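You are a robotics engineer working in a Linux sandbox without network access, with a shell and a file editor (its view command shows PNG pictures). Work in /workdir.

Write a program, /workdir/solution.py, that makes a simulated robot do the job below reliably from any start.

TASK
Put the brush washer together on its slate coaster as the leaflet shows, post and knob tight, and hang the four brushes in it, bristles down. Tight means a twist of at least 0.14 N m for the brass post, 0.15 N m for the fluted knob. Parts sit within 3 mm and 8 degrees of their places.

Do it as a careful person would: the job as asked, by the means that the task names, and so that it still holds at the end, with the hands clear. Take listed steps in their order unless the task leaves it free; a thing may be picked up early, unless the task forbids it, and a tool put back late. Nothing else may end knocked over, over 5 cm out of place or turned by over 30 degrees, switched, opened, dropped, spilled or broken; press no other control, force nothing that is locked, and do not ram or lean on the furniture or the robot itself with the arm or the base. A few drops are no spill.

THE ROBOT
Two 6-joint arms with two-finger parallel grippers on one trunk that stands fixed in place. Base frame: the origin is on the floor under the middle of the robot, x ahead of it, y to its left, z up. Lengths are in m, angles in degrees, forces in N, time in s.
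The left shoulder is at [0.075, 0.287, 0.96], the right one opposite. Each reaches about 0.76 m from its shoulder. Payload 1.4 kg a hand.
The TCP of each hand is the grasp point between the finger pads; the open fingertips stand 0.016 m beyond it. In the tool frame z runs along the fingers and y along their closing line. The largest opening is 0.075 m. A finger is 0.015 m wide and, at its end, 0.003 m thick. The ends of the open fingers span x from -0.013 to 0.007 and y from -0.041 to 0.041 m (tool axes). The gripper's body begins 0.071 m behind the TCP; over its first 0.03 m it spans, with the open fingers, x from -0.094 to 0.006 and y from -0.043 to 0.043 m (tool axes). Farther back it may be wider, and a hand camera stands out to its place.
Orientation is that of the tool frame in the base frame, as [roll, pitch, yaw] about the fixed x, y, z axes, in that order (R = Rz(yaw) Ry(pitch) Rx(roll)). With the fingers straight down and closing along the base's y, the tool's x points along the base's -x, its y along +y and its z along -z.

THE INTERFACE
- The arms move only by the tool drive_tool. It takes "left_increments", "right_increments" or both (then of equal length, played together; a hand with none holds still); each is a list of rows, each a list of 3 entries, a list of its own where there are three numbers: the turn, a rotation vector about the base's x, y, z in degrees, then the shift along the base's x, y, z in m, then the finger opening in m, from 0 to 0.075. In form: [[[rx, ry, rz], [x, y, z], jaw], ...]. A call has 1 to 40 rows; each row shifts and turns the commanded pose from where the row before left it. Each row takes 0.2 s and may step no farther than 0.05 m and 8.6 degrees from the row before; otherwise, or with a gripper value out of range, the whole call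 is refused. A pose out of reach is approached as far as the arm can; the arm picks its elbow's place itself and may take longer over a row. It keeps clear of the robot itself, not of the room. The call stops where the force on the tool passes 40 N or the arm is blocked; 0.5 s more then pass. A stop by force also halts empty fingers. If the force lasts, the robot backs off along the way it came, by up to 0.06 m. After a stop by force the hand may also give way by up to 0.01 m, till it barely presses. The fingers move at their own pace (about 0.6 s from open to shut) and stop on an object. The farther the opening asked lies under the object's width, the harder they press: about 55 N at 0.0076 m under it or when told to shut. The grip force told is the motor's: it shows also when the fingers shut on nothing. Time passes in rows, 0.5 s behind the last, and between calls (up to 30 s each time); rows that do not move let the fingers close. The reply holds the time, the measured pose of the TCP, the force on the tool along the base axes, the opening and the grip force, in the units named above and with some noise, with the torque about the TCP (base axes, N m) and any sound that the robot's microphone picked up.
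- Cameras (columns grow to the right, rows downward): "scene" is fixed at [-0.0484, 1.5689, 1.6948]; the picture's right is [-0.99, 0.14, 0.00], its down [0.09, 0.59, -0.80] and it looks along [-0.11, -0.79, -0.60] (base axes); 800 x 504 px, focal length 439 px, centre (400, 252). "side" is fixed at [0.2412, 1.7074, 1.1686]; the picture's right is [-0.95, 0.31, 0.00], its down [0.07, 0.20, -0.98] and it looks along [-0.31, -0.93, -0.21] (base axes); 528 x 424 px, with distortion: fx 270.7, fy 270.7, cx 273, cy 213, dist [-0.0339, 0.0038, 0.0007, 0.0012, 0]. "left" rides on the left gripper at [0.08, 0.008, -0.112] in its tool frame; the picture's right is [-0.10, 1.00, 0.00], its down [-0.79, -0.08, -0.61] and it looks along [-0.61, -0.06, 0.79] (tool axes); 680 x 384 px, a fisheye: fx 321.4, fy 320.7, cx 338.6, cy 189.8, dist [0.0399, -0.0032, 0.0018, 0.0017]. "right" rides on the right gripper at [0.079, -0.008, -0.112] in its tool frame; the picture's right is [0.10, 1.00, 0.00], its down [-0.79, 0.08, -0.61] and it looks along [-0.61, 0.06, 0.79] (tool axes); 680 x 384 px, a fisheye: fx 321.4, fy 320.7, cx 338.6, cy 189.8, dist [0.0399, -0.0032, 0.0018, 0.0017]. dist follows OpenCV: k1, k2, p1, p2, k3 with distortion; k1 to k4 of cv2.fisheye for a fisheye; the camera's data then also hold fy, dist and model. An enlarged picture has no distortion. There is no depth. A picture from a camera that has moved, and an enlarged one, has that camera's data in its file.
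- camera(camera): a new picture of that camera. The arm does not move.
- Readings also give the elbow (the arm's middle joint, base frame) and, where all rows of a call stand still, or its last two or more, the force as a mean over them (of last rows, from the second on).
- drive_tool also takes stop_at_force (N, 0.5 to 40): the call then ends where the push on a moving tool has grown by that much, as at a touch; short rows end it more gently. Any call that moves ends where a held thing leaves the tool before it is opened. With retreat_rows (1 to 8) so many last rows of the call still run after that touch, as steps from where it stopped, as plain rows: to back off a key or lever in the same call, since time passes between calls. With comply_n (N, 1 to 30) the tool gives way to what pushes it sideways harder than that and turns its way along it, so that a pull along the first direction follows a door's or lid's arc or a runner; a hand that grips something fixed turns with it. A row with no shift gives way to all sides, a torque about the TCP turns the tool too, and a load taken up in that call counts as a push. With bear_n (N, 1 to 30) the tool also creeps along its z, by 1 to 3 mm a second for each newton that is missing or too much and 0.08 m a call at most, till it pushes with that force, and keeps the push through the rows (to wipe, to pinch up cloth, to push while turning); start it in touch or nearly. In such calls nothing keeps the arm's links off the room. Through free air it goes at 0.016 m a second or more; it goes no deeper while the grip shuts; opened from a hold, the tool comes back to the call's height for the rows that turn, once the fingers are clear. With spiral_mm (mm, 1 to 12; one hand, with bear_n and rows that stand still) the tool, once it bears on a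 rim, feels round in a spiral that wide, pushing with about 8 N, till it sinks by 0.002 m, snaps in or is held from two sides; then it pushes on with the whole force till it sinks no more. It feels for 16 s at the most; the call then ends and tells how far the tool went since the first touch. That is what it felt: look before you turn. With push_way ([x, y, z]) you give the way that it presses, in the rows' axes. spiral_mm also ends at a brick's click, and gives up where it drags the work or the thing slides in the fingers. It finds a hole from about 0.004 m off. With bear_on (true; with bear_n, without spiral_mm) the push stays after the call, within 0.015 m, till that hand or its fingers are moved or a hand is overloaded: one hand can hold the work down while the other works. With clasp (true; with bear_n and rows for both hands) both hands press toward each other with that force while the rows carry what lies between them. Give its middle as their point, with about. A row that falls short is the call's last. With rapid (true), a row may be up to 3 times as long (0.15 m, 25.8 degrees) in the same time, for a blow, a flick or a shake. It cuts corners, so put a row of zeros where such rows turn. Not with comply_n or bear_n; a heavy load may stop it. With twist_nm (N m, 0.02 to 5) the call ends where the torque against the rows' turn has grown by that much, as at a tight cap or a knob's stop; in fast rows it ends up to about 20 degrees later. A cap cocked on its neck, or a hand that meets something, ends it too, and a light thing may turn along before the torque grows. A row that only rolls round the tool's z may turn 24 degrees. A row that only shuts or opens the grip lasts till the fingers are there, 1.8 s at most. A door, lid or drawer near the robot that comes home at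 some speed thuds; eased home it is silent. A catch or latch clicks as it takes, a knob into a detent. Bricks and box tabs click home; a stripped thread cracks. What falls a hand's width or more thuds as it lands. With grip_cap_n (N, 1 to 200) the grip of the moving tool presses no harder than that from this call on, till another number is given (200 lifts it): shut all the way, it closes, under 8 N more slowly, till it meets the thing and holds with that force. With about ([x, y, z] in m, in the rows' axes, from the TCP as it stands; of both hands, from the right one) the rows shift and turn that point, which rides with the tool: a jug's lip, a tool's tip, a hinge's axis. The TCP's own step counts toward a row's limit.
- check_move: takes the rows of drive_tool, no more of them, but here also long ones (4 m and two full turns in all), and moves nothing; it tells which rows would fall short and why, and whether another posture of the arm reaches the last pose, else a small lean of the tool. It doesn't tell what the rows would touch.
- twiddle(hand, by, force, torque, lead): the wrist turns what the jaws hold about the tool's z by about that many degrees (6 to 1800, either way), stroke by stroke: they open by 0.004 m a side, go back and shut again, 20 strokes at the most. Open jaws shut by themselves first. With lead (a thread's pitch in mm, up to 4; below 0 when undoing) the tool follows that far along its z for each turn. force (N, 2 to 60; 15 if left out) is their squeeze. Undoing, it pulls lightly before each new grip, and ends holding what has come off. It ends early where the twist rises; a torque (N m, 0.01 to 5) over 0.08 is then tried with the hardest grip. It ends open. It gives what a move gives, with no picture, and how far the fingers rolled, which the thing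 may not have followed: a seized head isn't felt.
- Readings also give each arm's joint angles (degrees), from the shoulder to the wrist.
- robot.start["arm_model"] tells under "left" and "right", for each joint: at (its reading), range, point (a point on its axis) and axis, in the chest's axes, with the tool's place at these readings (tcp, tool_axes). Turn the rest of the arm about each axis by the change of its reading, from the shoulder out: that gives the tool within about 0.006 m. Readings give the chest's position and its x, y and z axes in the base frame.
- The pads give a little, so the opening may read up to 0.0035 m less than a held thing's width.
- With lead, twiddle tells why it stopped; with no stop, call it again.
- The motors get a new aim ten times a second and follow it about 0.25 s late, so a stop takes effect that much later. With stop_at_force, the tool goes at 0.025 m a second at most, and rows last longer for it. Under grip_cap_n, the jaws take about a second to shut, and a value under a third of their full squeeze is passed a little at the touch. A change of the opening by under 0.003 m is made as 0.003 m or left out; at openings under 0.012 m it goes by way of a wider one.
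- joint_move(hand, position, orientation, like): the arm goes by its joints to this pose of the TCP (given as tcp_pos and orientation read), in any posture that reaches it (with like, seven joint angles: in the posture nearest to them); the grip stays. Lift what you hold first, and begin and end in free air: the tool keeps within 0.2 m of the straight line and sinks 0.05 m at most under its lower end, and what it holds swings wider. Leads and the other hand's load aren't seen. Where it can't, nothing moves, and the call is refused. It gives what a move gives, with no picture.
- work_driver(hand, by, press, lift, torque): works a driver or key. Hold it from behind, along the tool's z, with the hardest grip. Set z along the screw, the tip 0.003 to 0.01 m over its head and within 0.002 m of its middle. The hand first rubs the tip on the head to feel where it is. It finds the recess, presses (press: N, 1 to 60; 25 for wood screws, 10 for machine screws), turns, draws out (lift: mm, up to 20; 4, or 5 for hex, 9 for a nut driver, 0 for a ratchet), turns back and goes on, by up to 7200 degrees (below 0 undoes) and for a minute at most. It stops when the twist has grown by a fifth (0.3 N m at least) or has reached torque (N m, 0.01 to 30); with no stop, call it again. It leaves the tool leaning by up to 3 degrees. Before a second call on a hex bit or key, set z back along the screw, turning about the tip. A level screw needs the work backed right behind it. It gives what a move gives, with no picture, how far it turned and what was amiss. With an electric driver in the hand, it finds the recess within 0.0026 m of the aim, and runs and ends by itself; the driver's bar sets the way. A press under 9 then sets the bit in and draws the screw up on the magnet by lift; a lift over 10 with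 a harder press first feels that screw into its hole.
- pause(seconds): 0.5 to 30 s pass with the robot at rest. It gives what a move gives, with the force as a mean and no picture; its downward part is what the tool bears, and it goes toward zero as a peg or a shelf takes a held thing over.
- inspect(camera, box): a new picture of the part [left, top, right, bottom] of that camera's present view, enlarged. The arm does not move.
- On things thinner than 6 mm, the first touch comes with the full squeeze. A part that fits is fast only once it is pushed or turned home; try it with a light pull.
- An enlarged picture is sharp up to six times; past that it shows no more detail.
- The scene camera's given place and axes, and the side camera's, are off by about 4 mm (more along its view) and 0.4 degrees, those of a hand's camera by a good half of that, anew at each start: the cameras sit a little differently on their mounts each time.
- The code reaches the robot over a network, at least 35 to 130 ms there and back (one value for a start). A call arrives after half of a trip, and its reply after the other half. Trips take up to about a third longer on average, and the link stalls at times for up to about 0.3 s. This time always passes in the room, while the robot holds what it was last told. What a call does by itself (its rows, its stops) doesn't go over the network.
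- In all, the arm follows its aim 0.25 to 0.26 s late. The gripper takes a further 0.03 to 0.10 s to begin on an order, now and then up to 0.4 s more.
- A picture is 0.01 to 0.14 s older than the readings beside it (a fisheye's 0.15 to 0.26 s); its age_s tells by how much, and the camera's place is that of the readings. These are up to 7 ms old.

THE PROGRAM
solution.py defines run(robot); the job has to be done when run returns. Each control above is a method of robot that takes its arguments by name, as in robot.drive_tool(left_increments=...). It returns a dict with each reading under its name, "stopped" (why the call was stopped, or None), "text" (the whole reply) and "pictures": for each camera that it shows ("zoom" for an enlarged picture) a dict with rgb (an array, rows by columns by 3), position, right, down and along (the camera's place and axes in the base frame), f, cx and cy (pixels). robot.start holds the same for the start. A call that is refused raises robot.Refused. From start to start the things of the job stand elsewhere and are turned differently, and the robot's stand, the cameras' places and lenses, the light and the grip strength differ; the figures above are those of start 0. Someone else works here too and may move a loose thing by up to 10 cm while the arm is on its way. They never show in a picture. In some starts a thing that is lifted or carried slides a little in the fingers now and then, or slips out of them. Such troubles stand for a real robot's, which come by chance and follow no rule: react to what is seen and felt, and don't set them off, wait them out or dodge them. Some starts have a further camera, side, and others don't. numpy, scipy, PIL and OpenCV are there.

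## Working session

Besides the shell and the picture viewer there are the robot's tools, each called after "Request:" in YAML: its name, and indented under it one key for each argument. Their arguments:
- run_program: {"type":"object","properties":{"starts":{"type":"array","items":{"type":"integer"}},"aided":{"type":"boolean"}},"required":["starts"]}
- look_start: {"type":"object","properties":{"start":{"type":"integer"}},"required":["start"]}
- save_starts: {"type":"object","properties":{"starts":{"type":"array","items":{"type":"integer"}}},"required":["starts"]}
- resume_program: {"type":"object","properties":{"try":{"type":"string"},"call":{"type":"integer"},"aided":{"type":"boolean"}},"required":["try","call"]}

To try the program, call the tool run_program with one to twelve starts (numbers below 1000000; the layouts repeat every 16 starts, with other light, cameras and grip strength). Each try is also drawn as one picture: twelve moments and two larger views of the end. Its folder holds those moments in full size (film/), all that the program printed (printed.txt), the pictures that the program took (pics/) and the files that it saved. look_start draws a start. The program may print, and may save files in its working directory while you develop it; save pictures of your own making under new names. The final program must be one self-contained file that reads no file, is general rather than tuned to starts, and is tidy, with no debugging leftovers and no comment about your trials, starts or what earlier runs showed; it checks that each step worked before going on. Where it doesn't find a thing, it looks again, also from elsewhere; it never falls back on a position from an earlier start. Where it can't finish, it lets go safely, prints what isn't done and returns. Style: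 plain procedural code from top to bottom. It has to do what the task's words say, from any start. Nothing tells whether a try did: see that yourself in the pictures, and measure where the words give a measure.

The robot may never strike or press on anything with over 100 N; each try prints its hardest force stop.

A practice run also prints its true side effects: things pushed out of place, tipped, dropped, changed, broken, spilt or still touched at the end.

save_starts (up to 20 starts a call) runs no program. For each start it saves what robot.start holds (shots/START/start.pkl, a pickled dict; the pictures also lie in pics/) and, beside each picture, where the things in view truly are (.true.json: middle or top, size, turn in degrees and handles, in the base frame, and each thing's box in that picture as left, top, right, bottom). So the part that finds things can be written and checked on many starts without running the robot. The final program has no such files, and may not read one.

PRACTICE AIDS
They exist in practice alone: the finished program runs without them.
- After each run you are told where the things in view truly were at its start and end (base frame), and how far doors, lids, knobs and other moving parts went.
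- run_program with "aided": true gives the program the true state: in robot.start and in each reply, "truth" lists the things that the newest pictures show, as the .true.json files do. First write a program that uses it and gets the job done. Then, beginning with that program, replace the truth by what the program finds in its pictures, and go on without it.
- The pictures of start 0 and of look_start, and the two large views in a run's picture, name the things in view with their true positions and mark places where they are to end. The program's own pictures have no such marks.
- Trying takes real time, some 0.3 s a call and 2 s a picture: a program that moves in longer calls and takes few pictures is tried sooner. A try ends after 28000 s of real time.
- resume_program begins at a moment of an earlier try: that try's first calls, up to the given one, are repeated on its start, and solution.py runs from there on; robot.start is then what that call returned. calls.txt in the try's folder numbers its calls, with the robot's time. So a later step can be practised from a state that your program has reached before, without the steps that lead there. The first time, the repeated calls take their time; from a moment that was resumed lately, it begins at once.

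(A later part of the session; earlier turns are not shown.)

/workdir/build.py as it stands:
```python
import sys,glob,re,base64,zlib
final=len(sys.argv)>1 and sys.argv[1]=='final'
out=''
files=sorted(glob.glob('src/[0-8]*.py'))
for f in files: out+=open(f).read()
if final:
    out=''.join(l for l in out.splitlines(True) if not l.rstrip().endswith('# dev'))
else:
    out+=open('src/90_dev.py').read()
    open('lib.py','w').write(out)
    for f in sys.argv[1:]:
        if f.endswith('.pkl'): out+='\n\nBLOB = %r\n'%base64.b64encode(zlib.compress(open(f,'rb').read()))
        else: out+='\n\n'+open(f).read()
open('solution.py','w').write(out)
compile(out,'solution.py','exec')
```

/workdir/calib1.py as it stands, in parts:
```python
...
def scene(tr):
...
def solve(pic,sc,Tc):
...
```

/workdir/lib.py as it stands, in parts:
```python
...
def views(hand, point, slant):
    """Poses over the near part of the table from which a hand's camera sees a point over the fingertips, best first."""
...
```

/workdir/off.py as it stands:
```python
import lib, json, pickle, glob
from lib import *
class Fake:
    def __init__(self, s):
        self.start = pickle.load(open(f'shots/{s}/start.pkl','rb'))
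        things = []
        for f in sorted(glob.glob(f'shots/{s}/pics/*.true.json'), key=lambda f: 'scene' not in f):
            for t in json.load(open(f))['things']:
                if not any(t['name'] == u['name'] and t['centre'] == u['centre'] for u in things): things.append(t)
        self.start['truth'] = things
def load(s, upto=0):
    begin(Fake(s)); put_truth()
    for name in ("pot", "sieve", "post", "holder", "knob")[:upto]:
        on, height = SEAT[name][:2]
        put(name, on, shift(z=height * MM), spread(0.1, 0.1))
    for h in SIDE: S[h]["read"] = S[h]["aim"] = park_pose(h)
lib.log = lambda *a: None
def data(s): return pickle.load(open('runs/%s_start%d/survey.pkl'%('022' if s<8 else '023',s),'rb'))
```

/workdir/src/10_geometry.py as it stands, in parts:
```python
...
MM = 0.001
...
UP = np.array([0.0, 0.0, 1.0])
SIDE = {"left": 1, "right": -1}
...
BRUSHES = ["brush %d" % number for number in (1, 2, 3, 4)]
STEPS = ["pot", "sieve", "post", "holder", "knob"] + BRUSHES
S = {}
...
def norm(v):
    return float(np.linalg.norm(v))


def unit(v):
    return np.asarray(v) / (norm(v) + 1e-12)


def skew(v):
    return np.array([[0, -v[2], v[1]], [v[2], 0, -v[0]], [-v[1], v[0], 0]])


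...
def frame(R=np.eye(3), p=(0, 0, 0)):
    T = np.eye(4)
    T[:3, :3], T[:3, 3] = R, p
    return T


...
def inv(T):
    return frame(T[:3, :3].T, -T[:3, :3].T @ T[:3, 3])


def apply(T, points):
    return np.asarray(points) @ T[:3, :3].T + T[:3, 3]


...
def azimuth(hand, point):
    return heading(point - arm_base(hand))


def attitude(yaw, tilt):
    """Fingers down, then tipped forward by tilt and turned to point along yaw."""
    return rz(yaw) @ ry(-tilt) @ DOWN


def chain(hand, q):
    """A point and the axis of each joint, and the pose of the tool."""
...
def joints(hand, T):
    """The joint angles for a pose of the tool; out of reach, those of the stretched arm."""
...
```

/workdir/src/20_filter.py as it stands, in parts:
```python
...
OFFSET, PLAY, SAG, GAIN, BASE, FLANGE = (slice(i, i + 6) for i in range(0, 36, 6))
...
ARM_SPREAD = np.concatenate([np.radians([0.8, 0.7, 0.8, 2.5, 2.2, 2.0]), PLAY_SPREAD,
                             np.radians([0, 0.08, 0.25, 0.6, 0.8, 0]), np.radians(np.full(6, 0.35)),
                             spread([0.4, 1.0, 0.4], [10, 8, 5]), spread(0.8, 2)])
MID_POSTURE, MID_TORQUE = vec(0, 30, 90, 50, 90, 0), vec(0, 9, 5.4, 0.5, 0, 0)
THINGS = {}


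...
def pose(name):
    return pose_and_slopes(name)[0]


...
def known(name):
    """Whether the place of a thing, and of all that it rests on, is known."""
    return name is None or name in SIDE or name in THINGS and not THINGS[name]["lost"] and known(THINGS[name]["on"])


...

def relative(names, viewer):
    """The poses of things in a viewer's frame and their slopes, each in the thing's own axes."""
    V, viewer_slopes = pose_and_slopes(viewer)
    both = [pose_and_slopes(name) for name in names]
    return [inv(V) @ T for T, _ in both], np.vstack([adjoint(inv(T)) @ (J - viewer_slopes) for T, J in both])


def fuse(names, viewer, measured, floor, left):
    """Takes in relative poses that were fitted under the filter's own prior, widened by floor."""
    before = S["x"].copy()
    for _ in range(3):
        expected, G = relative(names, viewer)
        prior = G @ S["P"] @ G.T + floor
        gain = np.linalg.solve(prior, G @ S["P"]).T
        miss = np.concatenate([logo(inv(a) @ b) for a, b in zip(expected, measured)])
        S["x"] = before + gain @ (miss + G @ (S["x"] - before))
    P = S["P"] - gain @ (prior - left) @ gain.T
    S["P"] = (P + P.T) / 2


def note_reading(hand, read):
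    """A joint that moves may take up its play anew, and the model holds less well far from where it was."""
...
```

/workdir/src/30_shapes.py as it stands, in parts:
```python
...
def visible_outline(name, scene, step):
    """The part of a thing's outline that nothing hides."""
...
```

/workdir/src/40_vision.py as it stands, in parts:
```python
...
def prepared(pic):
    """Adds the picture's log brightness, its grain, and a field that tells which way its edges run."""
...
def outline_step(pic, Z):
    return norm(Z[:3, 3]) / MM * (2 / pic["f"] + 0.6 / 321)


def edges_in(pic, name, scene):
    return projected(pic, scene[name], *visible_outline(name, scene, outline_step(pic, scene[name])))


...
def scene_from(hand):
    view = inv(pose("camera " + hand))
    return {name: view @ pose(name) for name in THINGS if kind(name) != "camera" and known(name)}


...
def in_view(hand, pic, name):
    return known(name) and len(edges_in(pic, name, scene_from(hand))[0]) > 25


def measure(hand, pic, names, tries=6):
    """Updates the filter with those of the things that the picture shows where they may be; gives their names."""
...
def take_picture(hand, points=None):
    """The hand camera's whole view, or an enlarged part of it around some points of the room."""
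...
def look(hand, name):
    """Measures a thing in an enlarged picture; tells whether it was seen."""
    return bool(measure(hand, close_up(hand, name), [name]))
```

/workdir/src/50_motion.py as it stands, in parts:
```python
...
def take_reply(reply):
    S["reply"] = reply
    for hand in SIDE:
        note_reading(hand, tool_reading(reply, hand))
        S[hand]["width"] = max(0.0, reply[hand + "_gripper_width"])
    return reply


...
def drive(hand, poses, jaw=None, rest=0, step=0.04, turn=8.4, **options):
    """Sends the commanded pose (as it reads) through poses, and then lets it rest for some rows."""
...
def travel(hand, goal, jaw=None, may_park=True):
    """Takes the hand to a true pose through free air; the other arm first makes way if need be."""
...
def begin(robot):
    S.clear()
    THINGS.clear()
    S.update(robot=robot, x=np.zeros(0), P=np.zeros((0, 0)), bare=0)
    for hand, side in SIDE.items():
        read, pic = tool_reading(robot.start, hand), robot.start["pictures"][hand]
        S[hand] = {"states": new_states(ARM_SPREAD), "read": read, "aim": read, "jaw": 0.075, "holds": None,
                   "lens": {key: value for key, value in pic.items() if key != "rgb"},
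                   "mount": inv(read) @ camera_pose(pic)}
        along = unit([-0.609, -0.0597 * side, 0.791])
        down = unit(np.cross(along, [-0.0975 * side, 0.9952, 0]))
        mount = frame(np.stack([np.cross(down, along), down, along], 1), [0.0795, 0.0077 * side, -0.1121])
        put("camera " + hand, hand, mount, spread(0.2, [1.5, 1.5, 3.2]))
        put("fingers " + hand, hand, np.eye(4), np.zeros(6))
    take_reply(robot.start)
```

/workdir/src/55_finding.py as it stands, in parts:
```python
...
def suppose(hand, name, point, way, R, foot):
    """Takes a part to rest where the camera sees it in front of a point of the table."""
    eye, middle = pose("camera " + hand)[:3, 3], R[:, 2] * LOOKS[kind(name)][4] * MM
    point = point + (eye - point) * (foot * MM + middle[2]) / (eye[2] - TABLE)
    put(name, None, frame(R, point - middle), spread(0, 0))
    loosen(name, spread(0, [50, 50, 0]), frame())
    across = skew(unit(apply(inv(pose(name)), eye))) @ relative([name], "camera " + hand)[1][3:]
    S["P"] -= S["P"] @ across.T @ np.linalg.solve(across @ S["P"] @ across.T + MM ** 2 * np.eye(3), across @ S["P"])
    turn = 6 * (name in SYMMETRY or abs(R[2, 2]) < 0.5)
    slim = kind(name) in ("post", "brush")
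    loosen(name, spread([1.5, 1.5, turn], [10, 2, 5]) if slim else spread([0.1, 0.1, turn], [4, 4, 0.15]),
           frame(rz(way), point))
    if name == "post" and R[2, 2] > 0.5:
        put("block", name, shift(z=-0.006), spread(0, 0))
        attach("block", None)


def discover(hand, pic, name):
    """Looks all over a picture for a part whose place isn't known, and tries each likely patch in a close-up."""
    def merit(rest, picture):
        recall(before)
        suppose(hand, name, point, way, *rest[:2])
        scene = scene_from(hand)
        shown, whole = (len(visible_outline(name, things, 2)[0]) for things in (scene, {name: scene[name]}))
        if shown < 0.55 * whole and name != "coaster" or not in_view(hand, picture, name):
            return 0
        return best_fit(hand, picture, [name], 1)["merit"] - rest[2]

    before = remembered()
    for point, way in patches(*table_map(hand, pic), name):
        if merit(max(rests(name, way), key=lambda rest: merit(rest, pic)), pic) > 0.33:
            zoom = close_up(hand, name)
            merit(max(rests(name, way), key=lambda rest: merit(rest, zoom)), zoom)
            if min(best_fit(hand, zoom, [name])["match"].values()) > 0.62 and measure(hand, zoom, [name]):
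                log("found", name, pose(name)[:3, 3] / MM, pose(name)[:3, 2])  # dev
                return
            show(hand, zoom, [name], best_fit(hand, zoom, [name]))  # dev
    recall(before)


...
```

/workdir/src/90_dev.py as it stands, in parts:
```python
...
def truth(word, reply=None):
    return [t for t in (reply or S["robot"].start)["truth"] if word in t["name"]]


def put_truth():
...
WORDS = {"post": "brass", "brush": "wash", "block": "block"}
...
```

```bash
cd /workdir && for s in 0 1 3 4 5 6 9 11 14 15; do echo -n "$s "; grep -h RESULT runs/024_start$s/log.txt; cat runs/024_start$s/printed.txt; done; ./lg 024_start1 "truth:" 170 | head -60
```

```text
0 [  37| 115] RESULT coas [ -7 -10   0]/0 pot [ -9 -16   0]/0 siev [ -6 -15   0]/0 post [  2 -16   0]/0 hold [  2 -10   0]/0 knob [-11 -14   0]/0 brus [-17 -15  -2]/90 brus [-14 -14  -1]/90 brus [-16 -13  -1]/91 brus [-17 -13  -1]/90
1 [  67| 179] RESULT coas [ -9 -10   0]/0 pot [-7 -8  0]/0 siev [ -8 -12   0]/0 post [ -5 -10   1]/0 hold [-4 -8  0]/0 knob [-10 -13   0]/0 brus [-14 -12   0]/90 brus [-13 -11   0]/91 brus [-14 -11   0]/90 brus [-14 -12   1]/90
3 [  69| 184] RESULT coas [-6  1  1]/0 pot [-7  2  0]/0 siev [-6  4  0]/0 post [-9  2  3]/0 hold [-10   4   0]/0 knob [-5  2  0]/0 brus [-5  3  1]/90 brus [-4  2 -1]/90 brus [-4  2  0]/90 brus [-4  2  0]/90
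4 [  30| 100] RESULT coas [-18  29   0]/0 pot [-29  26   0]/0 siev [-30  34   0]/0 post [-38  38   1]/0 hold [-37  29   0]/0 knob [-14  42   0]/0 brus [-4 -5  1]/90 brus [-3 -5  1]/90 brus [-10  39   1]/90 brus [-7 -4  1]/89
5 [  29|  94] RESULT coas [ -2 -11   0]/0 pot [ 1 -8  0]/0 siev [  1 -12   0]/0 post [  4 -11   0]/1 hold [ 6 -9  0]/0 knob [ -4 -14   0]/0 brus [-11 -12   0]/90 brus [ -8 -11   0]/90 brus [ -9 -11   0]/90 brus [-10 -11   0]/90
6 [  30|  95] RESULT coas [-13  -6   1]/0 pot [-13  -5   0]/0 siev [-12  -5   0]/0 post [-11  -7   2]/1 hold [-12  -5   0]/0 knob [-16  -6   0]/0 brus [-16  -8  -1]/90 brus [-16  -8  -1]/90 brus [-16  -8   0]/91 brus [-15 -12  -8]/92
9 [  46| 134] RESULT coas [ 2 -3  0]/0 pot [ 5 -2  0]/0 siev [ 4 -6  0]/0 post [ 7 -3  0]/0 hold [ 8 -3  0]/0 knob [ 1 -7  1]/0 brus [-3 -5 -1]/90 brus [-3 -6 -1]/90 brus [-3 -5 -1]/90 brus [-3 -4 -1]/90
11 [  80| 193] RESULT coas [-3 -5  0]/0 pot [-1 -2  0]/0 siev [-1 -5  0]/0 post [ 0 -5  1]/1 hold [ 2 -4  0]/0 knob [-3 -4  1]/0 brus [-7 -6 -1]/90 brus [ 16 -14  -1]/90 brus [-6 -6  0]/90 brus [-7 -7 -1]/90
14 [  38| 114] RESULT coas [ 18 -25   0]/0 pot [ 20 -24   0]/0 siev [ 20 -26   0]/0 post [ 17 -25   4]/0 hold [ 25 -21   0]/0 knob [ 11 -23   0]/0 brus [  2 -30  -2]/90 brus [-12  12  -1]/90 brus [-11  12   1]/90 brus [-11  13  -1]/90
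15 [  66| 157] RESULT coas [-8 18  0]/0 pot [-8 21  0]/0 siev [-7 19  0]/0 post [-8 20  4]/0 hold [-6 22  0]/0 knob [-9 20  0]/0 brus [-12  18  -1]/90 brus [-13  17  -1]/90 brus [-35  27   4]/90 brus [-11  17   0]/90
[ 5| 7] fit001 left x1.0 sur 2 fingers left 0.96/248 d3.7mm 0.1deg
[ 5| 9] fit002 left x3.1 sur 8 fingers left 0.87/308 d0.4mm 0.3deg
[ 5| 11] fit003 right x1.0 sur 5 fingers right 0.97/266 d6.0mm 0.1deg
[ 5| 13] fit004 right x2.9 sur 19 fingers right 0.84/313 d0.5mm 0.4deg
[ 7| 15] fit005 left x1.0 sur 1 fingers left 0.95/248 d0.1mm 0.1deg
[ 7| 20] fit006 left x2.4 sur 0 coaster 0.88/901 d1.3mm 1.6deg
[ 7| 20] found coaster [321.1 63.57 740. ] [-0. -0. 1.]
[ 7| 28] fit007 left x1.1 sur 2 post 0.79/123 d3.2mm 0.3deg
[ 7| 28] found post [459.14 334.15 746.02] [-0. -0. 1.]
[ 7| 33] fit008 left x2.9 sur 16 brush 1 0.90/126 d38.5mm 1.0deg
[ 7| 33] found brush 1 [ 335.98 -262.2 757.21] [ 1. 0.07 -0. ]
[ 7| 39] case001 ['brush 2'] ['0.52 s5', '0.52 s4', '0.50 s4', '0.27 s10', '0.41 s3', '0.34 s3']
[ 7| 41] case002 ['brush 2'] ['0.52 s5', '0.52 s4', '0.50 s4', '0.27 s10', '0.41 s3', '0.34 s3']
[ 7| 41] fit009 left x2.9 sur 4 brush 2 0.52/158 d18.7mm 3.4deg
[ 7| 47] case003 ['brush 2'] ['0.34 s3', '0.39 s3', '0.39 s8', '0.29 s9', '0.33 s1', '0.34 s3']
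[ 7| 50] case004 ['brush 2'] ['0.34 s3', '0.39 s3', '0.39 s8', '0.29 s9', '0.33 s1', '0.34 s3']
[ 7| 50] fit010 left x2.8 sur 3 brush 2 0.39/201 d10.1mm 1.8deg
[ 7| 58] case005 ['brush 2'] ['0.42 s4', '0.49 s5', '0.46 s5', '0.25 s9', '0.38 s3', '0.33 s4']
[ 7| 59] case006 ['brush 2'] ['0.42 s4', '0.49 s5', '0.46 s5', '0.25 s9', '0.38 s3', '0.33 s4']
[ 7| 59] fit011 left x2.8 sur 5 brush 2 0.49/165 d18.7mm 1.3deg
[ 7| 66] case007 ['brush 3'] ['0.57 s6', '0.52 s3', '0.52 s4', '0.27 s10', '0.40 s3', '0.35 s3']
[ 7| 68] case008 ['brush 3'] ['0.57 s6', '0.52 s3', '0.52 s4', '0.27 s10', '0.40 s3', '0.35 s3']
[ 7| 68] fit012 left x2.9 sur 6 brush 3 0.57/157 d21.0mm 3.6deg
[ 7| 73] case009 ['brush 3'] ['0.36 s2', '0.37 s7', '0.39 s7', '0.27 s7', '0.35 s1', '0.33 s3']
[ 7| 75] case010 ['brush 3'] ['0.36 s2', '0.37 s7', '0.39 s7', '0.27 s7', '0.35 s1', '0.33 s3']
[ 7| 75] fit013 left x2.8 sur 7 brush 3 0.39/182 d20.5mm 0.5deg
[ 7| 80] case011 ['brush 3'] ['0.47 s4', '0.50 s4', '0.49 s4', '0.22 s9', '0.42 s2', '0.32 s4']
[ 7| 82] case012 ['brush 3'] ['0.47 s4', '0.50 s4', '0.49 s4', '0.22 s9', '0.42 s2', '0.32 s4']
[ 7| 82] fit014 left x2.9 sur 4 brush 3 0.50/166 d17.6mm 0.9deg
[ 7| 86] case013 ['brush 4'] ['0.56 s4', '0.54 s4', '0.53 s3', '0.31 s10', '0.43 s3', '0.35 s4']
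[ 7| 87] case014 ['brush 4'] ['0.56 s4', '0.54 s4', '0.53 s3', '0.31 s10', '0.43 s3', '0.35 s4']
[ 7| 87] fit015 left x2.9 sur 4 brush 4 0.56/156 d18.0mm 2.1deg
[ 7| 92] case015 ['brush 4'] ['0.33 s6', '0.33 s6', '0.40 s6', '0.24 s8', '0.34 s1', '0.33 s3']
[ 7| 93] case016 ['brush 4'] ['0.33 s6', '0.33 s6', '0.40 s6', '0.24 s8', '0.34 s1', '0.33 s3']
[ 7| 93] fit016 left x2.8 sur 6 brush 4 0.40/180 d19.8mm 0.7deg
[ 7| 99] case017 ['brush 4'] ['0.43 s5', '0.44 s5', '0.53 s5', '0.28 s6', '0.40 s2', '0.33 s3']
[ 7| 100] case018 ['brush 4'] ['0.43 s5', '0.44 s5', '0.53 s5', '0.28 s6', '0.40 s2', '0.33 s3']
[ 7| 100] fit017 left x2.9 sur 5 brush 4 0.53/171 d18.2mm 1.1deg
[ 7| 105] fit018 left x5.6 sur 0 knob 0.93/150 d1.7mm 0.0deg
[ 7| 105] found knob [570.53 -67.46 740. ] [0. 0. 1.]
[ 32| 109] fit019 right x1.0 sur 2 fingers right 0.97/266 d0.2mm 0.1deg
[ 32| 109] fit020 right x1.0 sur 18 coaster 0.86/456 d23.0mm 4.5deg | knob 0.54/55 d22.7mm 4.5deg | brush 1 0.82/146 d17.8mm 4.2deg
[ 32| 112] fit021 right x5.6 sur 8 sieve 0.82/281 d4.1mm 0.2deg
[ 32| 112] found sieve [545.93 114.52 740.08] [-0. 0. 1.]
[ 32| 116] fit022 right x3.0 sur 3 brush 2 0.88/413 d10.5mm 1.9deg
[ 32| 116] found brush 2 [ 333.9 -125.02 764.91] [ 1. 0.08 -0.03]
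[ 32| 120] fit023 right x3.0 sur 2 brush 3 0.87/397 d8.0mm 0.5deg
[ 32| 120] found brush 3 [ 339.77 -211.56 762.5 ] [ 1. 0.07 -0.01]
[ 32| 124] fit024 right x3.0 sur 1 brush 4 0.87/417 d5.3mm 0.9deg
[ 32| 124] found brush 4 [ 338.34 -167.45 759.9 ] [1. 0.07 0. ]
[ 41| 129] fit025 left x1.0 sur 1 fingers left 0.97/248 d0.1mm 0.1deg
[ 41| 129] fit026 left x1.0 sur 8 coaster 0.88/177 d9.2mm 1.0deg | sieve 0.75/148 d10.6mm 1.0deg | post 0.71/107 d11.0mm 1.0deg | knob 0.79/42 d12.9mm 1.0deg
[ 41| 135] fit027 left x4.6 sur 6 holder 0.94/730 d2.9mm 0.3deg
[ 41| 135] found holder [376.31 428.75 740.03] [-0. 0. 1.]
[ 48| 140] fit028 right x1.0 sur 0 fingers right 0.98/266 d0.1mm 0.0deg
[ 48| 140] fit029 right x1.0 sur 13 sieve 0.75/37 d6.3mm 0.2deg | knob 0.80/50 d6.5mm 0.2deg | brush 1 0.80/168 d6.1mm 0.3deg | brush 2 0.77/131 d7.3mm 0.6deg | brush 3 0
[ 52| 146] fit030 left x1.0 sur 1 fingers left 0.95/248 d0.1mm 0.0deg
[ 52| 146] fit031 left x1.0 sur 16 coaster 0.83/371 d0.5mm 0.0deg | sieve 0.76/112 d0.7mm 0.0deg | post 0.75/111 d2.4mm 0.1deg | knob 0.67/54 d0.7mm 0.0deg | brush 1 0.71
[ 55| 152] fit032 right x1.0 sur 1 fingers right 0.97/266 d0.1mm 0.0deg
[ 55| 152] fit033 right x1.0 sur 9 coaster 0.84/467 d0.6mm 0.1deg | sieve 0.80/104 d0.5mm 0.1deg | holder 0.54/118 d0.7mm 0.2deg | knob 0.63/60 d1.0mm 0.2deg | brush 1 0.
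```

```bash
cd /workdir && ./lg 024_start4 "zzz" 230 | grep -v "fingers" | head -50; ./lg 024_start14 "zzz" 230 | grep -v "fingers" | grep truth | tail -5
```

```text
[ 5| 7] truth: 
[ 5| 10] truth: 
[ 5| 12] truth: 
[ 5| 14] truth: 
[ 7| 17] truth: 
[ 7| 21] fit006 left x2.7 sur 4 coaster 0.91/1038 d2.7mm 4.7deg
[ 7| 21] truth: coaster [-10. -10. 1.] z740 tilt 0/0 yaw -43.0
[ 7| 21] found coaster [374.95 50.37 740. ] [-0. 0. 1.]
[ 7| 26] fit007 left x3.4 sur 1 sieve 0.87/444 d3.4mm 0.0deg
[ 7| 26] truth: sieve [-37. 0. 0.] z740 tilt 0/0 yaw 76.0
[ 7| 26] found sieve [434.61 268.34 740.01] [0. 0. 1.]
[ 7| 32] fit008 left x1.1 sur 0 post 0.83/117 d2.5mm 0.3deg
[ 7| 32] truth: post [-53. 7. 1.] z746 tilt 0/0 yaw -130.0
[ 7| 32] found post [469.09 377.88 746.47] [-0. -0. 1.]
[ 7| 40] fit009 left x5.4 sur 1 knob 0.92/154 d2.3mm 0.0deg
[ 7| 40] truth: knob [-3. 21. 0.] z740 tilt 0/0 yaw 171.0
[ 7| 40] found knob [598.4 19.79 739.98] [-0. 0. 1.]
[ 16| 44] truth: 
[ 16| 44] fit011 right x1.0 sur 5 coaster 0.90/360 d23.4mm 2.2deg | sieve 0.88/103 d23.2mm 2.2deg | post 0.60/32 d24.3mm 2.2deg | knob 0.57/53 d20.1mm 2.2deg
[ 16| 44] truth: coaster [-17. 2. 0.] z740 tilt 0/0 yaw -43.0 | sieve [-38. 11. -0.] z740 tilt 0/0 yaw 76.0 | post [-50. 16. 1.] z746 tilt 0/0 yaw -130.0 | knob [-11. 25. 1.] z740 tilt 0/0 yaw 171.0
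[ 16| 48] fit012 right x3.2 sur 7 pot 0.97/457 d8.5mm 0.1deg
[ 16| 48] truth: pot [-36. -4. 0.] z740 tilt 0/0 yaw 101.0
[ 16| 48] found pot [295.21 237.1 740.06] [-0. 0. 1.]
[ 16| 53] fit013 right x3.5 sur 4 brush 1 0.89/279 d15.1mm 4.5deg
[ 16| 53] truth: brush 1 [ 6. 19. 3.] z753 tilt 91/90 yaw -92.0
[ 16| 53] found brush 1 [ 471.09 -184.32 763.71] [ 1. 0.06 -0.01]
[ 16| 58] fit014 right x3.0 sur 3 brush 2 0.89/318 d8.3mm 0.9deg
[ 16| 58] truth: brush 2 [ 9. 18. 2.] z753 tilt 91/90 yaw -92.0
[ 16| 58] found brush 2 [ 472.32 -228.6 762.97] [ 1. 0.05 -0.01]
[ 16| 65] fit015 right x4.4 sur 4 brush 3 0.92/369 d10.9mm 1.0deg
[ 16| 65] truth: brush 3 [-4. 19. 3.] z753 tilt 91/90 yaw -92.0
[ 16| 65] found brush 3 [465.13 -97.71 764.32] [ 1. 0.06 -0.02]
[ 23| 70] truth: 
[ 23| 71] fit017 left x1.0 sur 49 coaster 0.87/363 d34.8mm 0.9deg | pot 0.88/156 d33.2mm 0.8deg | sieve 0.69/187 d33.0mm 0.9deg | post 0.70/119 d32.7mm 0.7deg | knob 0.59/44 d35.5mm 0.9deg | brush 3 0.69/76 d39.0mm 0.9deg
[ 23| 71] truth: coaster [-15. 28. 0.] z740 tilt 0/0 yaw -43.0 | pot [-26. 25. 0.] z740 tilt 0/0 yaw 101.0 | sieve [-28. 34. -0.] z740 tilt 0/0 yaw 76.0 | post [-37. 38. 1.] z746 tilt 0/0 yaw -130.0 | knob [-10. 43. 1.] z740 tilt 
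[ 23| 84] fit018 left x4.5 sur 4 holder 0.94/648 d3.2mm 0.0deg
[ 23| 84] truth: holder [-35. 27. 0.] z740 tilt 0/0 yaw 165.0
[ 23| 84] found holder [326.11 411.28 740.05] [0. 0. 1.]
[ 30| 92] truth: 
[ 30| 93] fit020 right x1.0 sur 17 knob 0.69/42 d16.8mm 0.6deg | brush 1 0.80/131 d16.0mm 0.1deg | brush 2 0.84/139 d16.5mm 0.3deg | brush 3 0.84/114 d16.9mm 0.3deg
[ 30| 93] truth: knob [-15. 41. 1.] z740 tilt 0/0 yaw 171.0 | brush 1 [-6. -6. 1.] z753 tilt 90/90 yaw -92.0 | brush 2 [-5. -7. 1.] z753 tilt 90/90 yaw -92.0 | brush 3 [-11. 38. 1.] z753 tilt 90/90 yaw -92.0
[ 30| 100] fit021 right x2.0 sur 9 brush 4 0.93/205 d8.6mm 1.1deg
[ 30| 100] truth: brush 4 [-7. -4. 1.] z753 tilt 89/90 yaw -92.0
[ 30| 100] found brush 4 [ 462.03 -115.81 759.91] [1. 0.01 0.01]
[ 30| 100] RESULT coas [-18 29 0]/0 pot [-29 26 0]/0 siev [-30 34 0]/0 post [-38 38 1]/0 hold [-37 29 0]/0 knob [-14 42 0]/0 brus [-4 -5 1]/90 brus [-3 -5 1]/90 brus [-10 39 1]/90 brus [-7 -4 1]/89
[ 30| 100] CHECKPOINT survey clock 30.0
[ 28| 90] truth: pot [ 4. -5. 0.] z740 tilt 0/0 yaw 78.0
[ 28| 99] truth: holder [ 5. -5. 0.] z740 tilt 0/0 yaw 112.0
[ 28| 106] truth: post [ 4. -5. 4.] z746 tilt 0/0 yaw -98.0
[ 38| 113] truth: 
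[ 38| 114] truth: coaster [ 18. -25. 0.] z740 tilt 0/0 yaw 7.0 | knob [ 11. -23. 0.] z740 tilt 0/0 yaw 49.0 | brush 1 [ 2. -30. -2.] z753 tilt 90/90 yaw -69.0 | brush 2 [-12. 12. -1.] z753 tilt 90/90 yaw -69.0 | brush 3 [-11. 12. 
```

```bash
cd /workdir && ./lg 022_start4 "truth:|fingers" 110 | head -8; cat > t4.py <<'E'
from off import *
def showx(x,tag):
    for h in SIDE:
        v=x[S[h]["states"]]
        print(tag,h,'chi2 %.0f'%((v/np.maximum(ARM_SPREAD,1e-9))**2).sum(),'off',np.degrees(v[OFFSET]),'sag',np.degrees(v[SAG]),'base',np.degrees(v[BASE][:3]),v[BASE][3:]/MM,'fl',np.degrees(v[FLANGE][:3]),v[FLANGE][3:]/MM)
lib.show=lambda *a: None
for s in (4,14,15):
    d=data(s)
    class R: start=d['start']
    begin(R); put_truth()
    for v in d['views']:
        h=v['hand']
        for k in SIDE: note_reading(k,v['reads'][k])
        pic=prepared(v['pic']); measure(h,pic,['fingers '+h],1); measure(h,pic,["coaster"]+STEPS,1)
    showx(S['x'],'%d truth'%s)
    st,th,_=pickle.load(open('runs/024_start%d/ck_survey.pkl'%s,'rb'))
    showx(st['x'],'%d  free'%s)
E
python3 t4.py
```

```text
[ 2| 5] fit002 left x1.0 sur 33 coaster 0.86/532 d22.3mm 4.8deg | sieve 0.50/196 d7.2mm 4.8deg | knob 0.52/48 
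[ 2| 6] fit003 left x1.0 sur 19 coaster 0.83/531 d21.9mm 4.7deg | sieve 0.77/203 d9.6mm 4.7deg | knob 0.63/49 
[ 6| 11] fit005 right x1.0 sur 19 coaster 0.90/505 d19.3mm 2.3deg | pot 0.71/191 d37.2mm 2.2deg | sieve 0.88/9
[ 6| 12] fit006 right x1.0 sur 19 coaster 0.90/505 d19.3mm 2.3deg | pot 0.71/191 d37.2mm 2.2deg | sieve 0.88/9
[ 6| 12] fit007 right x1.0 sur 18 coaster 0.90/505 d19.3mm 2.3deg | pot 0.71/191 d37.2mm 2.2deg | sieve 0.90/9
[ 11| 17] fit009 left x1.0 sur 23 coaster 0.88/327 d13.8mm 1.3deg | pot 0.86/189 d9.6mm 1.3deg | sieve 0.70/18
[ 14| 22] fit011 right x1.0 sur 13 coaster 0.97/135 d7.3mm 0.4deg | knob 0.79/42 d6.4mm 0.4deg | brush 0 0.87/
[ 18| 28] fit013 left x1.0 sur 4 coaster 0.80/316 d1.5mm 0.3deg | pot 0.73/374 d2.0mm 0.3deg | sieve 0.79/161 
4 truth left chi2 26 off [-0.35  0.77  0.73  3.72 -1.44 -6.93] sag [ 0.    0.07 -0.    0.25  0.04  0.  ] base [ 0.08 -1.02  0.06] [15.93 -1.76  0.47] fl [0.97 0.26 1.05] [-0.2   0.51  0.31]
4 truth right chi2 15 off [-0.41  0.54  0.05  1.8   1.09  5.12] sag [ 0.    0.08 -0.01 -0.07  0.01  0.  ] base [-0.42 -0.61 -0.11] [ 4.31 -0.5   2.38] fl [-0.19  0.17  0.68] [ 0.73  1.51 -0.57]
4  free left chi2 36 off [-2.21  0.47  0.67  3.79 -0.69 -6.41] sag [ 0.    0.01 -0.02  0.04  0.02  0.  ] base [-0.08 -0.65  0.53] [-13.56  10.63  -1.18] fl [1.66 0.09 0.66] [0.22 2.82 0.01]
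4  free right chi2 22 off [ 1.73 -0.37  0.44  2.22 -0.31  4.39] sag [ 0.   -0.    0.01  0.1   0.    0.  ] base [-0.4   0.02  0.42] [13.7  12.07  0.64] fl [ 0.95 -0.54  0.4 ] [ 1.22  2.29 -0.67]
14 truth left chi2 9 off [-0.33  0.57  0.88  3.29 -1.48 -0.24] sag [0.   0.06 0.03 0.25 0.01 0.  ] base [ 0.09 -0.82  0.08] [15.67  2.13 -0.51] fl [0.24 0.03 0.03] [ 0.18  0.   -0.45]
14 truth right chi2 6 off [-0.28  0.78  0.18 -0.33 -1.03 -0.91] sag [ 0.    0.06  0.01 -0.02  0.01  0.  ] base [-0.37 -1.18 -0.05] [-1.95 -1.35  0.16] fl [ 0.18  0.15 -0.18] [ 0.57  0.39 -0.64]
14  free left chi2 22 off [ 0.12  0.53  0.47  3.   -1.52 -0.33] sag [ 0.    0.   -0.02 -0.03  0.02  0.  ] base [ 0.05 -0.59 -0.06] [ 34.04 -18.6   -0.78] fl [0.11 0.45 0.09] [-0.31 -0.26  0.12]
14  free right chi2 11 off [-1.78  0.44 -0.05  0.46  0.02 -0.29] sag [ 0.   -0.04 -0.01  0.1  -0.    0.  ] base [-0.1  -0.93 -0.35] [-0.28 -9.24 -0.77] fl [-0.68 -0.38  0.07] [-1.11 -1.03  0.48]
15 truth left chi2 5 off [ 0.41  0.33  0.47  0.52  1.72 -1.13] sag [0.   0.05 0.02 0.32 0.01 0.  ] base [-0.01 -1.01 -0.12] [ 1.08 -2.67 -1.05] fl [0.55 0.33 0.14] [-0.95  0.83 -0.37]
15 truth right chi2 9 off [-0.66  0.79 -0.1   1.74 -2.51 -0.51] sag [ 0.    0.03  0.07 -0.11 -0.    0.  ] base [-0.47 -0.77 -0.15] [ 5.43 -2.92  1.13] fl [ 0.02  0.22 -0.16] [ 0.17  0.39 -0.71]
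15  free left chi2 15 off [ 0.79  0.04  0.73  0.63  2.4  -1.09] sag [ 0.    0.05 -0.02  0.3  -0.    0.  ] base [-0.07 -0.86 -0.24] [-4.55 18.75 -1.8 ] fl [1.24 0.1  0.29] [-1.68 -1.18 -0.44]
15  free right chi2 18 off [-0.67  1.01 -0.41  1.99 -2.07 -0.13] sag [ 0.    0.04  0.11 -0.41  0.02  0.  ] base [-0.79 -0.93 -0.23] [-7.15 17.29  1.11] fl [-0.67  0.16  0.09] [-0.33 -0.37  0.07]
```

```bash
cd /workdir && python3 - <<'E'
p='src/20_filter.py'; s=open(p).read()
s=s.replace('''    before = S["x"].copy()
    for _ in range(3):
        expected, G = relative(names, viewer)
        prior = G @ S["P"] @ G.T + floor
        gain = np.linalg.solve(prior, G @ S["P"]).T
''','''    before = S["x"].copy()
    for _ in range(4):
        expected, G = relative(names, viewer)
        P = S["P"] + np.diag((NONLINEAR * (S["x"] - before)) ** 2)
        prior = G @ P @ G.T + floor
        gain = np.linalg.solve(prior, G @ P).T
''').replace('''    P = S["P"] - gain @ (prior - left) @ gain.T''','''    P -= gain @ (prior - left) @ gain.T''').replace("THINGS = {}","NONLINEAR = 0.1\nTHINGS = {}")
open(p,'w').write(s)
p='src/55_finding.py'; s=open(p).read()
s=s.replace('''        scene = scene_from(hand)
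        shown, whole = (len(visible_outline(name, things, 2)[0]) for things in (scene, {name: scene[name]}))
        if shown < 0.55 * whole and name != "coaster" or not in_view(hand, picture, name):
            return 0
''','''        scene = scene_from(hand)
        whole = len(visible_outline(name, {name: scene[name]}, outline_step(picture, scene[name]))[0])
        if len(edges_in(picture, name, scene)[0]) < max(25, shown * whole):
            return 0
''').replace("def discover(hand, pic, name):","def discover(hand, pic, name, shown):").replace("discover(hand, pic, name)\n","discover(hand, pic, name, 0.8 - slant / 80 - 0.3 * (name == \"coaster\"))\n")
open(p,'w').write(s)
E
python3 build.py; cat > t.py <<'E'
from off import *
import time, collections, sys
lib.show=lambda *a: None
lib.dump_case=lambda *a: None
lib.close_up=lambda *a: pic
NAMES=["coaster","pot","sieve","holder","post"]+BRUSHES
lib.NONLINEAR=float(sys.argv[1])
for s in (4,14,15,0,8,10):
    d=data(s)
    class R: start=d['start']
    begin(R); out=[]
    for i,v in enumerate(d['views'][:8]):
        h=v['hand']
        for k in SIDE: note_reading(k,v['reads'][k])
        pic=prepared(v['pic'])
        measure(h,pic,['fingers '+h],1)
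        measure(h,pic,NAMES,1)
        for n in NAMES:
            if not known(n): discover(h,pic,n,0.75)
        es=[norm(pose(n)[:2,3]-truth(WORDS.get(n,n))[0]['centre'][:2]) for n in NAMES[:5] if known(n)]
        out.append('%.0f'%(np.mean(es+[0]*(not es))/MM))
    print(lib.NONLINEAR,s,out,[ '%.0f'%((S['x'][S[h]['states']]/np.maximum(ARM_SPREAD,1e-9))**2).sum() for h in SIDE],flush=True)
E
export OMP_NUM_THREADS=1; (python3 t.py 0 > o0.txt 2>&1 & python3 t.py 0.1 > o1.txt 2>&1; wait;python3 t.py 0.05 >> o0.txt 2>&1 & python3 t.py 0.2 >> o1.txt 2>&1; wait); cat o0.txt o1.txt
```

```text
0.0 4 ['33', '36', '33', '37', '37', '45', '98', '98'] ['182', '67']
0.0 14 ['15', '8', '9', '9', '12', '14', '52', '52'] ['29', '37']
0.0 15 ['6', '8', '4', '5', '6', '5', '7', '7'] ['5', '8']
0.0 0 ['5', '2', '3', '8', '10', '10', '9', '10'] ['15', '9']
0.0 8 ['20', '24', '25', '20', '16', '15', '16', '15'] ['15', '32']
0.0 10 ['10', '3', '3', '3', '3', '3', '2', '2'] ['3', '16']
0.05 4 ['32', '36', '31', '34', '32', '37', '33', '33'] ['36', '17']
0.05 14 ['15', '9', '9', '8', '10', '11', '7', '7'] ['8', '9']
0.05 15 ['6', '8', '5', '5', '6', '6', '7', '7'] ['5', '8']
0.05 0 ['5', '3', '2', '7', '7', '7', '7', '8'] ['16', '8']
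0.05 8 ['22', '19', '18', '17', '16', '15', '14', '13'] ['12', '32']
0.05 10 ['10', '3', '3', '3', '3', '4', '3', '3'] ['4', '16']
0.1 4 ['33', '36', '29', '30', '29', '33', '39', '38'] ['34', '16']
0.1 14 ['15', '8', '9', '8', '9', '10', '8', '9'] ['7', '9']
0.1 15 ['5', '8', '4', '4', '5', '5', '6', '6'] ['5', '7']
0.1 0 ['8', '2', '4', '8', '9', '9', '9', '10'] ['15', '8']
0.1 8 ['26', '24', '25', '30', '26', '26', '27', '26'] ['20', '35']
0.1 10 ['10', '3', '3', '3', '2', '3', '3', '2'] ['3', '16']
0.2 4 ['33', '36', '26', '28', '26', '29', '30', '30'] ['32', '13']
0.2 14 ['15', '8', '6', '7', '7', '9', '9', '9'] ['6', '11']
0.2 15 ['6', '8', '5', '5', '5', '5', '6', '6'] ['4', '6']
0.2 0 ['5', '3', '2', '6', '6', '7', '7', '7'] ['15', '7']
0.2 8 ['23', '24', '24', '26', '24', '24', '24', '24'] ['16', '38']
0.2 10 ['10', '3', '3', '2', '2', '3', '2', '2'] ['3', '12']
```

```bash
cd /workdir && python3 - <<'E'
p='src/20_filter.py'; s=open(p).read()
s=s.replace('''def relative(names, viewer):''','''def pin(H, sigma):
    """Takes the quantities with the slopes H to be right as they stand, to within sigma."""
    S["P"] -= S["P"] @ H.T @ np.linalg.solve(H @ S["P"] @ H.T + sigma ** 2 * np.eye(len(H)), H @ S["P"])


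def anchor_room():
    """No picture tells where the room's origin is, so it is tied to the mean of the arms' feet."""
    H = np.zeros((3, len(S["x"])))
    for hand, side in SIDE.items():
        slopes = H[:, S[hand]["states"]]
        slopes[:, BASE][:, 2:5] = np.eye(3)
        slopes[0, OFFSET][0] = -side
    pin(H, 0.1 * MM)


def relative(names, viewer):''')
open(p,'w').write(s)
p='src/55_finding.py'; s=open(p).read()
a=s.index("    across = skew"); b=s.index("    turn = 6 *")
s=s[:a]+'''    pin(skew(unit(apply(inv(pose(name)), eye))) @ relative([name], "camera " + hand)[1][3:], MM)
'''+s[b:]
open(p,'w').write(s)
p='src/50_motion.py'; s=open(p).read()
s=s.replace("    take_reply(robot.start)","    anchor_room()\n    take_reply(robot.start)")
open(p,'w').write(s)
E
python3 build.py; export OMP_NUM_THREADS=1; (python3 t.py 0.05 > o0.txt 2>&1 & python3 t.py 0.12 > o1.txt 2>&1; wait); cat o0.txt o1.txt
```

```text
0.05 4 ['33', '37', '20', '20', '19', '22', '21', '19'] ['33', '14']
0.05 14 ['16', '9', '6', '6', '7', '7', '7', '6'] ['8', '13']
0.05 15 ['6', '9', '5', '6', '7', '7', '7', '8'] ['5', '7']
0.05 0 ['6', '2', '5', '8', '7', '7', '7', '7'] ['16', '8']
0.05 8 ['21', '22', '15', '18', '16', '17', '16', '15'] ['13', '23']
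0.05 10 ['10', '3', '3', '3', '2', '4', '5', '4'] ['4', '16']
0.12 4 ['36', '39', '25', '26', '21', '22', '21', '19'] ['26', '13']
0.12 14 ['16', '9', '6', '6', '8', '8', '8', '7'] ['7', '13']
0.12 15 ['6', '9', '5', '6', '7', '7', '7', '8'] ['5', '6']
0.12 0 ['5', '2', '5', '7', '7', '7', '7', '7'] ['16', '7']
0.12 8 ['22', '21', '16', '14', '13', '13', '13', '11'] ['10', '20']
0.12 10 ['10', '3', '3', '3', '2', '4', '4', '4'] ['3', '14']
```

```bash
cd /workdir && sed -i 's/^NONLINEAR = 0.1$//; s/(NONLINEAR \* (S\["x"\] - before))/(0.1 * (S["x"] - before))/' src/20_filter.py && python3 - <<'E'
p='/workdir/src/20_filter.py'; s=open(p).read()
s=s.replace("0.5, 0, 0)\n\nTHINGS","0.5, 0, 0)\nTHINGS")
s=s.replace('''    """Takes in relative poses that were fitted under the filter's own prior, widened by floor."""''','''    """Takes in relative poses that were fitted under the filter's own prior, widened by floor.

    The model is only roughly linear, so a tenth of each correction is kept as doubt.
    """''')
open(p,'w').write(s)
E
./lg 020_start12 "truth:" 150 | sed -n '/plan post/,$p' | cut -c1-150 | head -60
```

```text
[ 86| 215] plan post ((0.605), 'left', 20, 90) ((0.605), 'left', 20, 90)
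[ 91| 224] fit047 left x3.7 sur 6 post 0.86/444 d1.8mm 0.5deg
[ 93| 230] fit048 left x3.0 sur 10 post 0.88/486 d3.9mm 0.6deg
[ 98| 239] gripped post 0.015 [ 0.12 0.73 0.03 1.29 -0.53 0.53]
[ 100| 245] fit049 left x2.4 sur 1 post 0.93/453 d1.3mm 0.6deg
[ 105| 259] fit050 left x2.5 sur 0 post 0.92/458 d0.3mm 0.4deg
[ 105| 261] fit051 left x1.8 sur 5 post 0.94/383 d0.0mm 0.0deg | pot 0.93/663 d0.4mm 0.0deg | coaster 0.87/352 d0.3mm 0.1deg
[ 106| 263] step 23.0 [-0.5 0.07 24.2 ] 0.1 lag [ 1.99 -2.28 2.07] [0.2, -0.6, -0.7]
[ 107| 265] step 19.0 [-0.09 -0.14 21.18] 0.1 lag [ 2.2 -2.2 -0.13] [-0.2, 0.4, -0.3]
[ 107| 267] fit052 left x1.8 sur 5 post 0.94/384 d0.0mm 0.0deg | pot 0.92/670 d0.3mm 0.0deg | coaster 0.86/334 d0.3mm 0.1deg
[ 108| 269] step 16.0 [-1.66 0.27 13.5 ] 0.2 lag [ 2.64 -1.92 2.34] [0.1, 0.1, -0.7]
[ 109| 271] step 14.0 [-0.44 0.46 13.37] 0.2 lag [ 2.84 -2.59 2.94] [-3.4, 2.5, -1.0]
[ 109| 274] fit053 left x1.8 sur 5 post 0.92/382 d0.0mm 0.0deg | pot 0.93/649 d0.5mm 0.0deg | coaster 0.87/395 d0.5mm 0.1deg
[ 110| 276] step 8.0 [ 1.04 -0.04 10.95] 0.1 lag [ 2.19 -0.76 -0. ] [3.2, -2.9, 5.1]
[ 110| 278] step 4.0 [ 1.28 -0.99 10.78] 0.4 lag [ 1.72 0.57 -6.85] [6.0, -4.2, 6.7]
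[ 111| 281] step 4.0 [ 1.77 0.71 10.48] 1.1 lag [ 0.12 0.45 -13.43] [3.9, -4.2, 7.5]
[ 111| 284] fit054 left x1.8 sur 5 post 0.93/384 d0.0mm 0.0deg | pot 0.94/644 d1.6mm 0.1deg | coaster 0.87/370 d1.6mm 0.1deg
[ 112| 288] step 26.0 [-2.15 1.73 10.01] 0.7 lag [ 0.34 -1.25 1.93] [-10.1, 8.1, -3.0]
[ 112| 292] fit055 left x2.5 sur 0 post 0.91/458 d0.0mm 0.1deg
[ 112| 295] fit056 left x1.8 sur 3 post 0.93/383 d0.0mm 0.0deg | pot 0.93/667 d0.5mm 0.0deg | coaster 0.84/471 d0.3mm 0.1deg
[ 114| 297] step 23.0 [-3.45 2.64 17.02] 1.2 lag [ 1.61 -3. 7.58] [-8.8, 7.2, -3.3]
[ 115| 299] step 19.0 [-0.87 0.22 17.85] 0.4 lag [ 2.11 -3.36 8.66] [3.9, -4.2, -1.6]
[ 115| 301] fit057 left x1.8 sur 4 post 0.93/383 d0.0mm 0.0deg | pot 0.90/668 d1.9mm 0.2deg | coaster 0.87/387 d2.0mm 0.2deg
[ 116| 303] step 16.0 [-1.15 0.58 16.74] 0.6 lag [ 2.85 -3.27 8.02] [-0.4, 1.3, -1.8]
[ 116| 304] step 14.0 [ 0.74 -1.87 14.19] 0.4 lag [ 3.24 -1.59 7.97] [5.8, -4.4, 0.7]
[ 116| 308] fit058 left x1.8 sur 5 post 0.92/383 d0.0mm 0.0deg | pot 0.94/655 d1.2mm 0.0deg | coaster 0.86/354 d1.3mm 0.1deg
[ 118| 310] step 13.0 [-1.56 0.15 12.26] 0.3 lag [ 3.55 -2.17 8.85] [10.1, -8.5, -0.5]
[ 118| 313] fit059 left x1.8 sur 9 post 0.92/383 d0.0mm 0.0deg | pot 0.94/647 d2.4mm 0.1deg | coaster 0.83/419 d2.3mm 0.2deg
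[ 119| 314] step 13.0 [-1.4 -0.39 12.07] 0.3 lag [ 3.86 -2.99 10.41] [0.9, -1.1, -3.4]
[ 119| 316] fit060 left x1.8 sur 7 post 0.93/383 d0.0mm 0.0deg | pot 0.93/662 d1.4mm 0.1deg | coaster 0.84/446 d1.3mm 0.1deg
[ 120| 318] step 13.0 [ 0.58 -0.49 15.01] 0.6 lag [ 3.31 -1.95 8.44] [-1.0, 0.0, -3.0]
[ 120| 320] fit061 left x1.8 sur 2 post 0.94/383 d0.0mm 0.0deg | pot 0.92/659 d0.3mm 0.0deg | coaster 0.84/361 d0.2mm 0.0deg
[ 121| 323] step 8.0 [ 0.74 -1.09 13.6 ] 0.6 lag [ 2.97 -0.35 2.95] [1.2, -2.0, -0.2]
[ 122| 324] step 4.0 [ 2.09 -0.28 10.73] 0.7 lag [ 1.67 0.65 -3.73] [-2.2, 1.4, 0.2]
[ 122| 326] step 4.0 [ 2.15 -0.53 10.42] 0.7 lag [ 0.5 1.92 -10.14] [0.2, 0.0, 2.8]
[ 122| 329] fit062 left x1.8 sur 4 post 0.93/382 d0.1mm 0.1deg | pot 0.94/649 d1.1mm 0.2deg | coaster 0.86/362 d1.1mm 0.2deg
[ 124| 332] step 26.0 [-5.28 0.62 11.69] 1.6 lag [ 3.25 -0.26 3.76] [-7.2, 5.3, -3.1]
[ 124| 335] fit063 left x2.5 sur 0 post 0.92/458 d0.2mm 0.2deg
[ 124| 337] fit064 left x1.8 sur 2 post 0.92/383 d0.0mm 0.0deg | pot 0.92/649 d0.4mm 0.0deg | coaster 0.84/500 d0.3mm 0.0deg
[ 125| 339] step 23.0 [-3.39 1.24 16.19] 1.0 lag [ 4.46 -2. 10.18] [3.8, -3.9, -1.4]
[ 126| 340] step 19.0 [ 1. 1.1 19.66] 0.1 lag [ 3.17 -2.38 9.49] [2.0, -2.2, -1.7]
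[ 126| 343] fit065 left x1.8 sur 2 post 0.92/383 d0.1mm 0.0deg | pot 0.92/670 d0.7mm 0.1deg | coaster 0.86/351 d0.7mm 0.1deg
[ 127| 345] step 16.0 [-0.2 0.33 17.88] 0.3 lag [ 3.02 -2.22 7.89] [-0.3, -0.5, -1.1]
[ 128| 346] step 14.0 [ 0.63 -0.13 15.69] 0.3 lag [ 2.63 -1.82 6.22] [-7.7, 6.4, -1.4]
[ 128| 349] fit066 left x1.8 sur 3 post 0.93/383 d0.1mm 0.0deg | pot 0.91/660 d1.2mm 0.1deg | coaster 0.88/361 d1.2mm 0.1deg
[ 129| 351] step 13.0 [-1.31 0.97 11.37] 0.3 lag [ 2.69 -2.97 7.9 ] [1.7, -2.1, -1.4]
[ 129| 354] fit067 left x1.8 sur 1 post 0.93/383 d0.0mm 0.0deg | pot 0.94/654 d0.5mm 0.1deg | coaster 0.84/432 d0.5mm 0.1deg
[ 130| 356] step 13.0 [-0.92 -0.01 11.51] 0.3 lag [ 2.54 -3.17 9.72] [-3.6, 4.2, -4.0]
[ 130| 358] fit068 left x1.8 sur 7 post 0.92/383 d0.0mm 0.0deg | pot 0.92/665 d1.6mm 0.1deg | coaster 0.82/447 d1.6mm 0.1deg
[ 131| 360] step 13.0 [-0.01 0.14 14.09] 0.3 lag [ 1.97 -3.11 8.55] [-6.7, 5.1, -3.9]
[ 131| 364] fit069 left x1.8 sur 20 post 0.92/383 d0.0mm 0.0deg | pot 0.89/692 d3.2mm 0.3deg | coaster 0.83/447 d3.3mm 0.3deg
[ 132| 366] step 8.0 [-0.1 -0.21 12.07] 0.3 lag [ 1.89 -2.97 4.64] [2.5, -1.0, -0.7]
[ 133| 369] step 4.0 [0.85 0.87 8.86] 0.5 lag [ 1. -3.66 0.27] [2.6, -2.2, 5.0]
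[ 134| 371] step 4.0 [ 0.81 -0.95 8.92] 0.6 lag [ 0.84 -2.6 -4.58] [5.0, -3.1, 4.7]
[ 134| 373] fit070 left x1.8 sur 8 post 0.93/383 d0.0mm 0.1deg | pot 0.94/636 d2.4mm 0.3deg | coaster 0.87/368 d2.5mm 0.3deg
[ 135| 377] step 26.0 [-2.02 -0.06 17.62] 0.4 lag [ 2.12 -2.94 3.41] [-8.5, 8.2, -2.5]
[ 135| 379] fit071 left x2.5 sur 0 post 0.91/459 d0.1mm 0.1deg
[ 135| 379] TROUBLE post the post does not go in
```

```bash
cd /workdir && cat > dev/x6.py <<'E'
def run(robot):
    begin(robot); put_truth()
    h = "left"
    c = pose("coaster")[:3, 3]
    travel(h, views(h, c, 0)[0][1], 0.075)
    pic = take_picture(h); measure(h, pic, ["fingers " + h]); measure(h, pic, ["coaster"] + STEPS, 1)
    T = frame(attitude(azimuth(h, c), 20), c + 0.1 * UP)
    travel(h, T, 0.075); look(h, "coaster")
    aim0 = S[h]["aim"]; q0 = joints(h, aim0)
    out = []
    for j in range(6):
        a = (1.0, 1.0, 1.0, 3, 3, 3)[j]
        for d in (1.5, 1.1, 0.7, 0.3, -0.1, -0.5, -1.5, -1.1, -0.7, -0.3, 0.1, 0.5):
            q = q0.copy(); q[j] += d * a
            drive(h, [chain(h, q)[2]], step=0.008)
            look(h, "coaster")
            out.append((j, q, joints(h, S[h]["read"]), inv(pose("coaster")) @ pose(h), pose("coaster"), S["reply"]["left_joint angles"], S["reply"]["left_ft_force"], S["reply"]["left_wrist_torque"]))
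    pickle.dump(out, open("hyst.pkl", "wb"))
E
python3 build.py dev/x6.py
```

```text
(no output)
```

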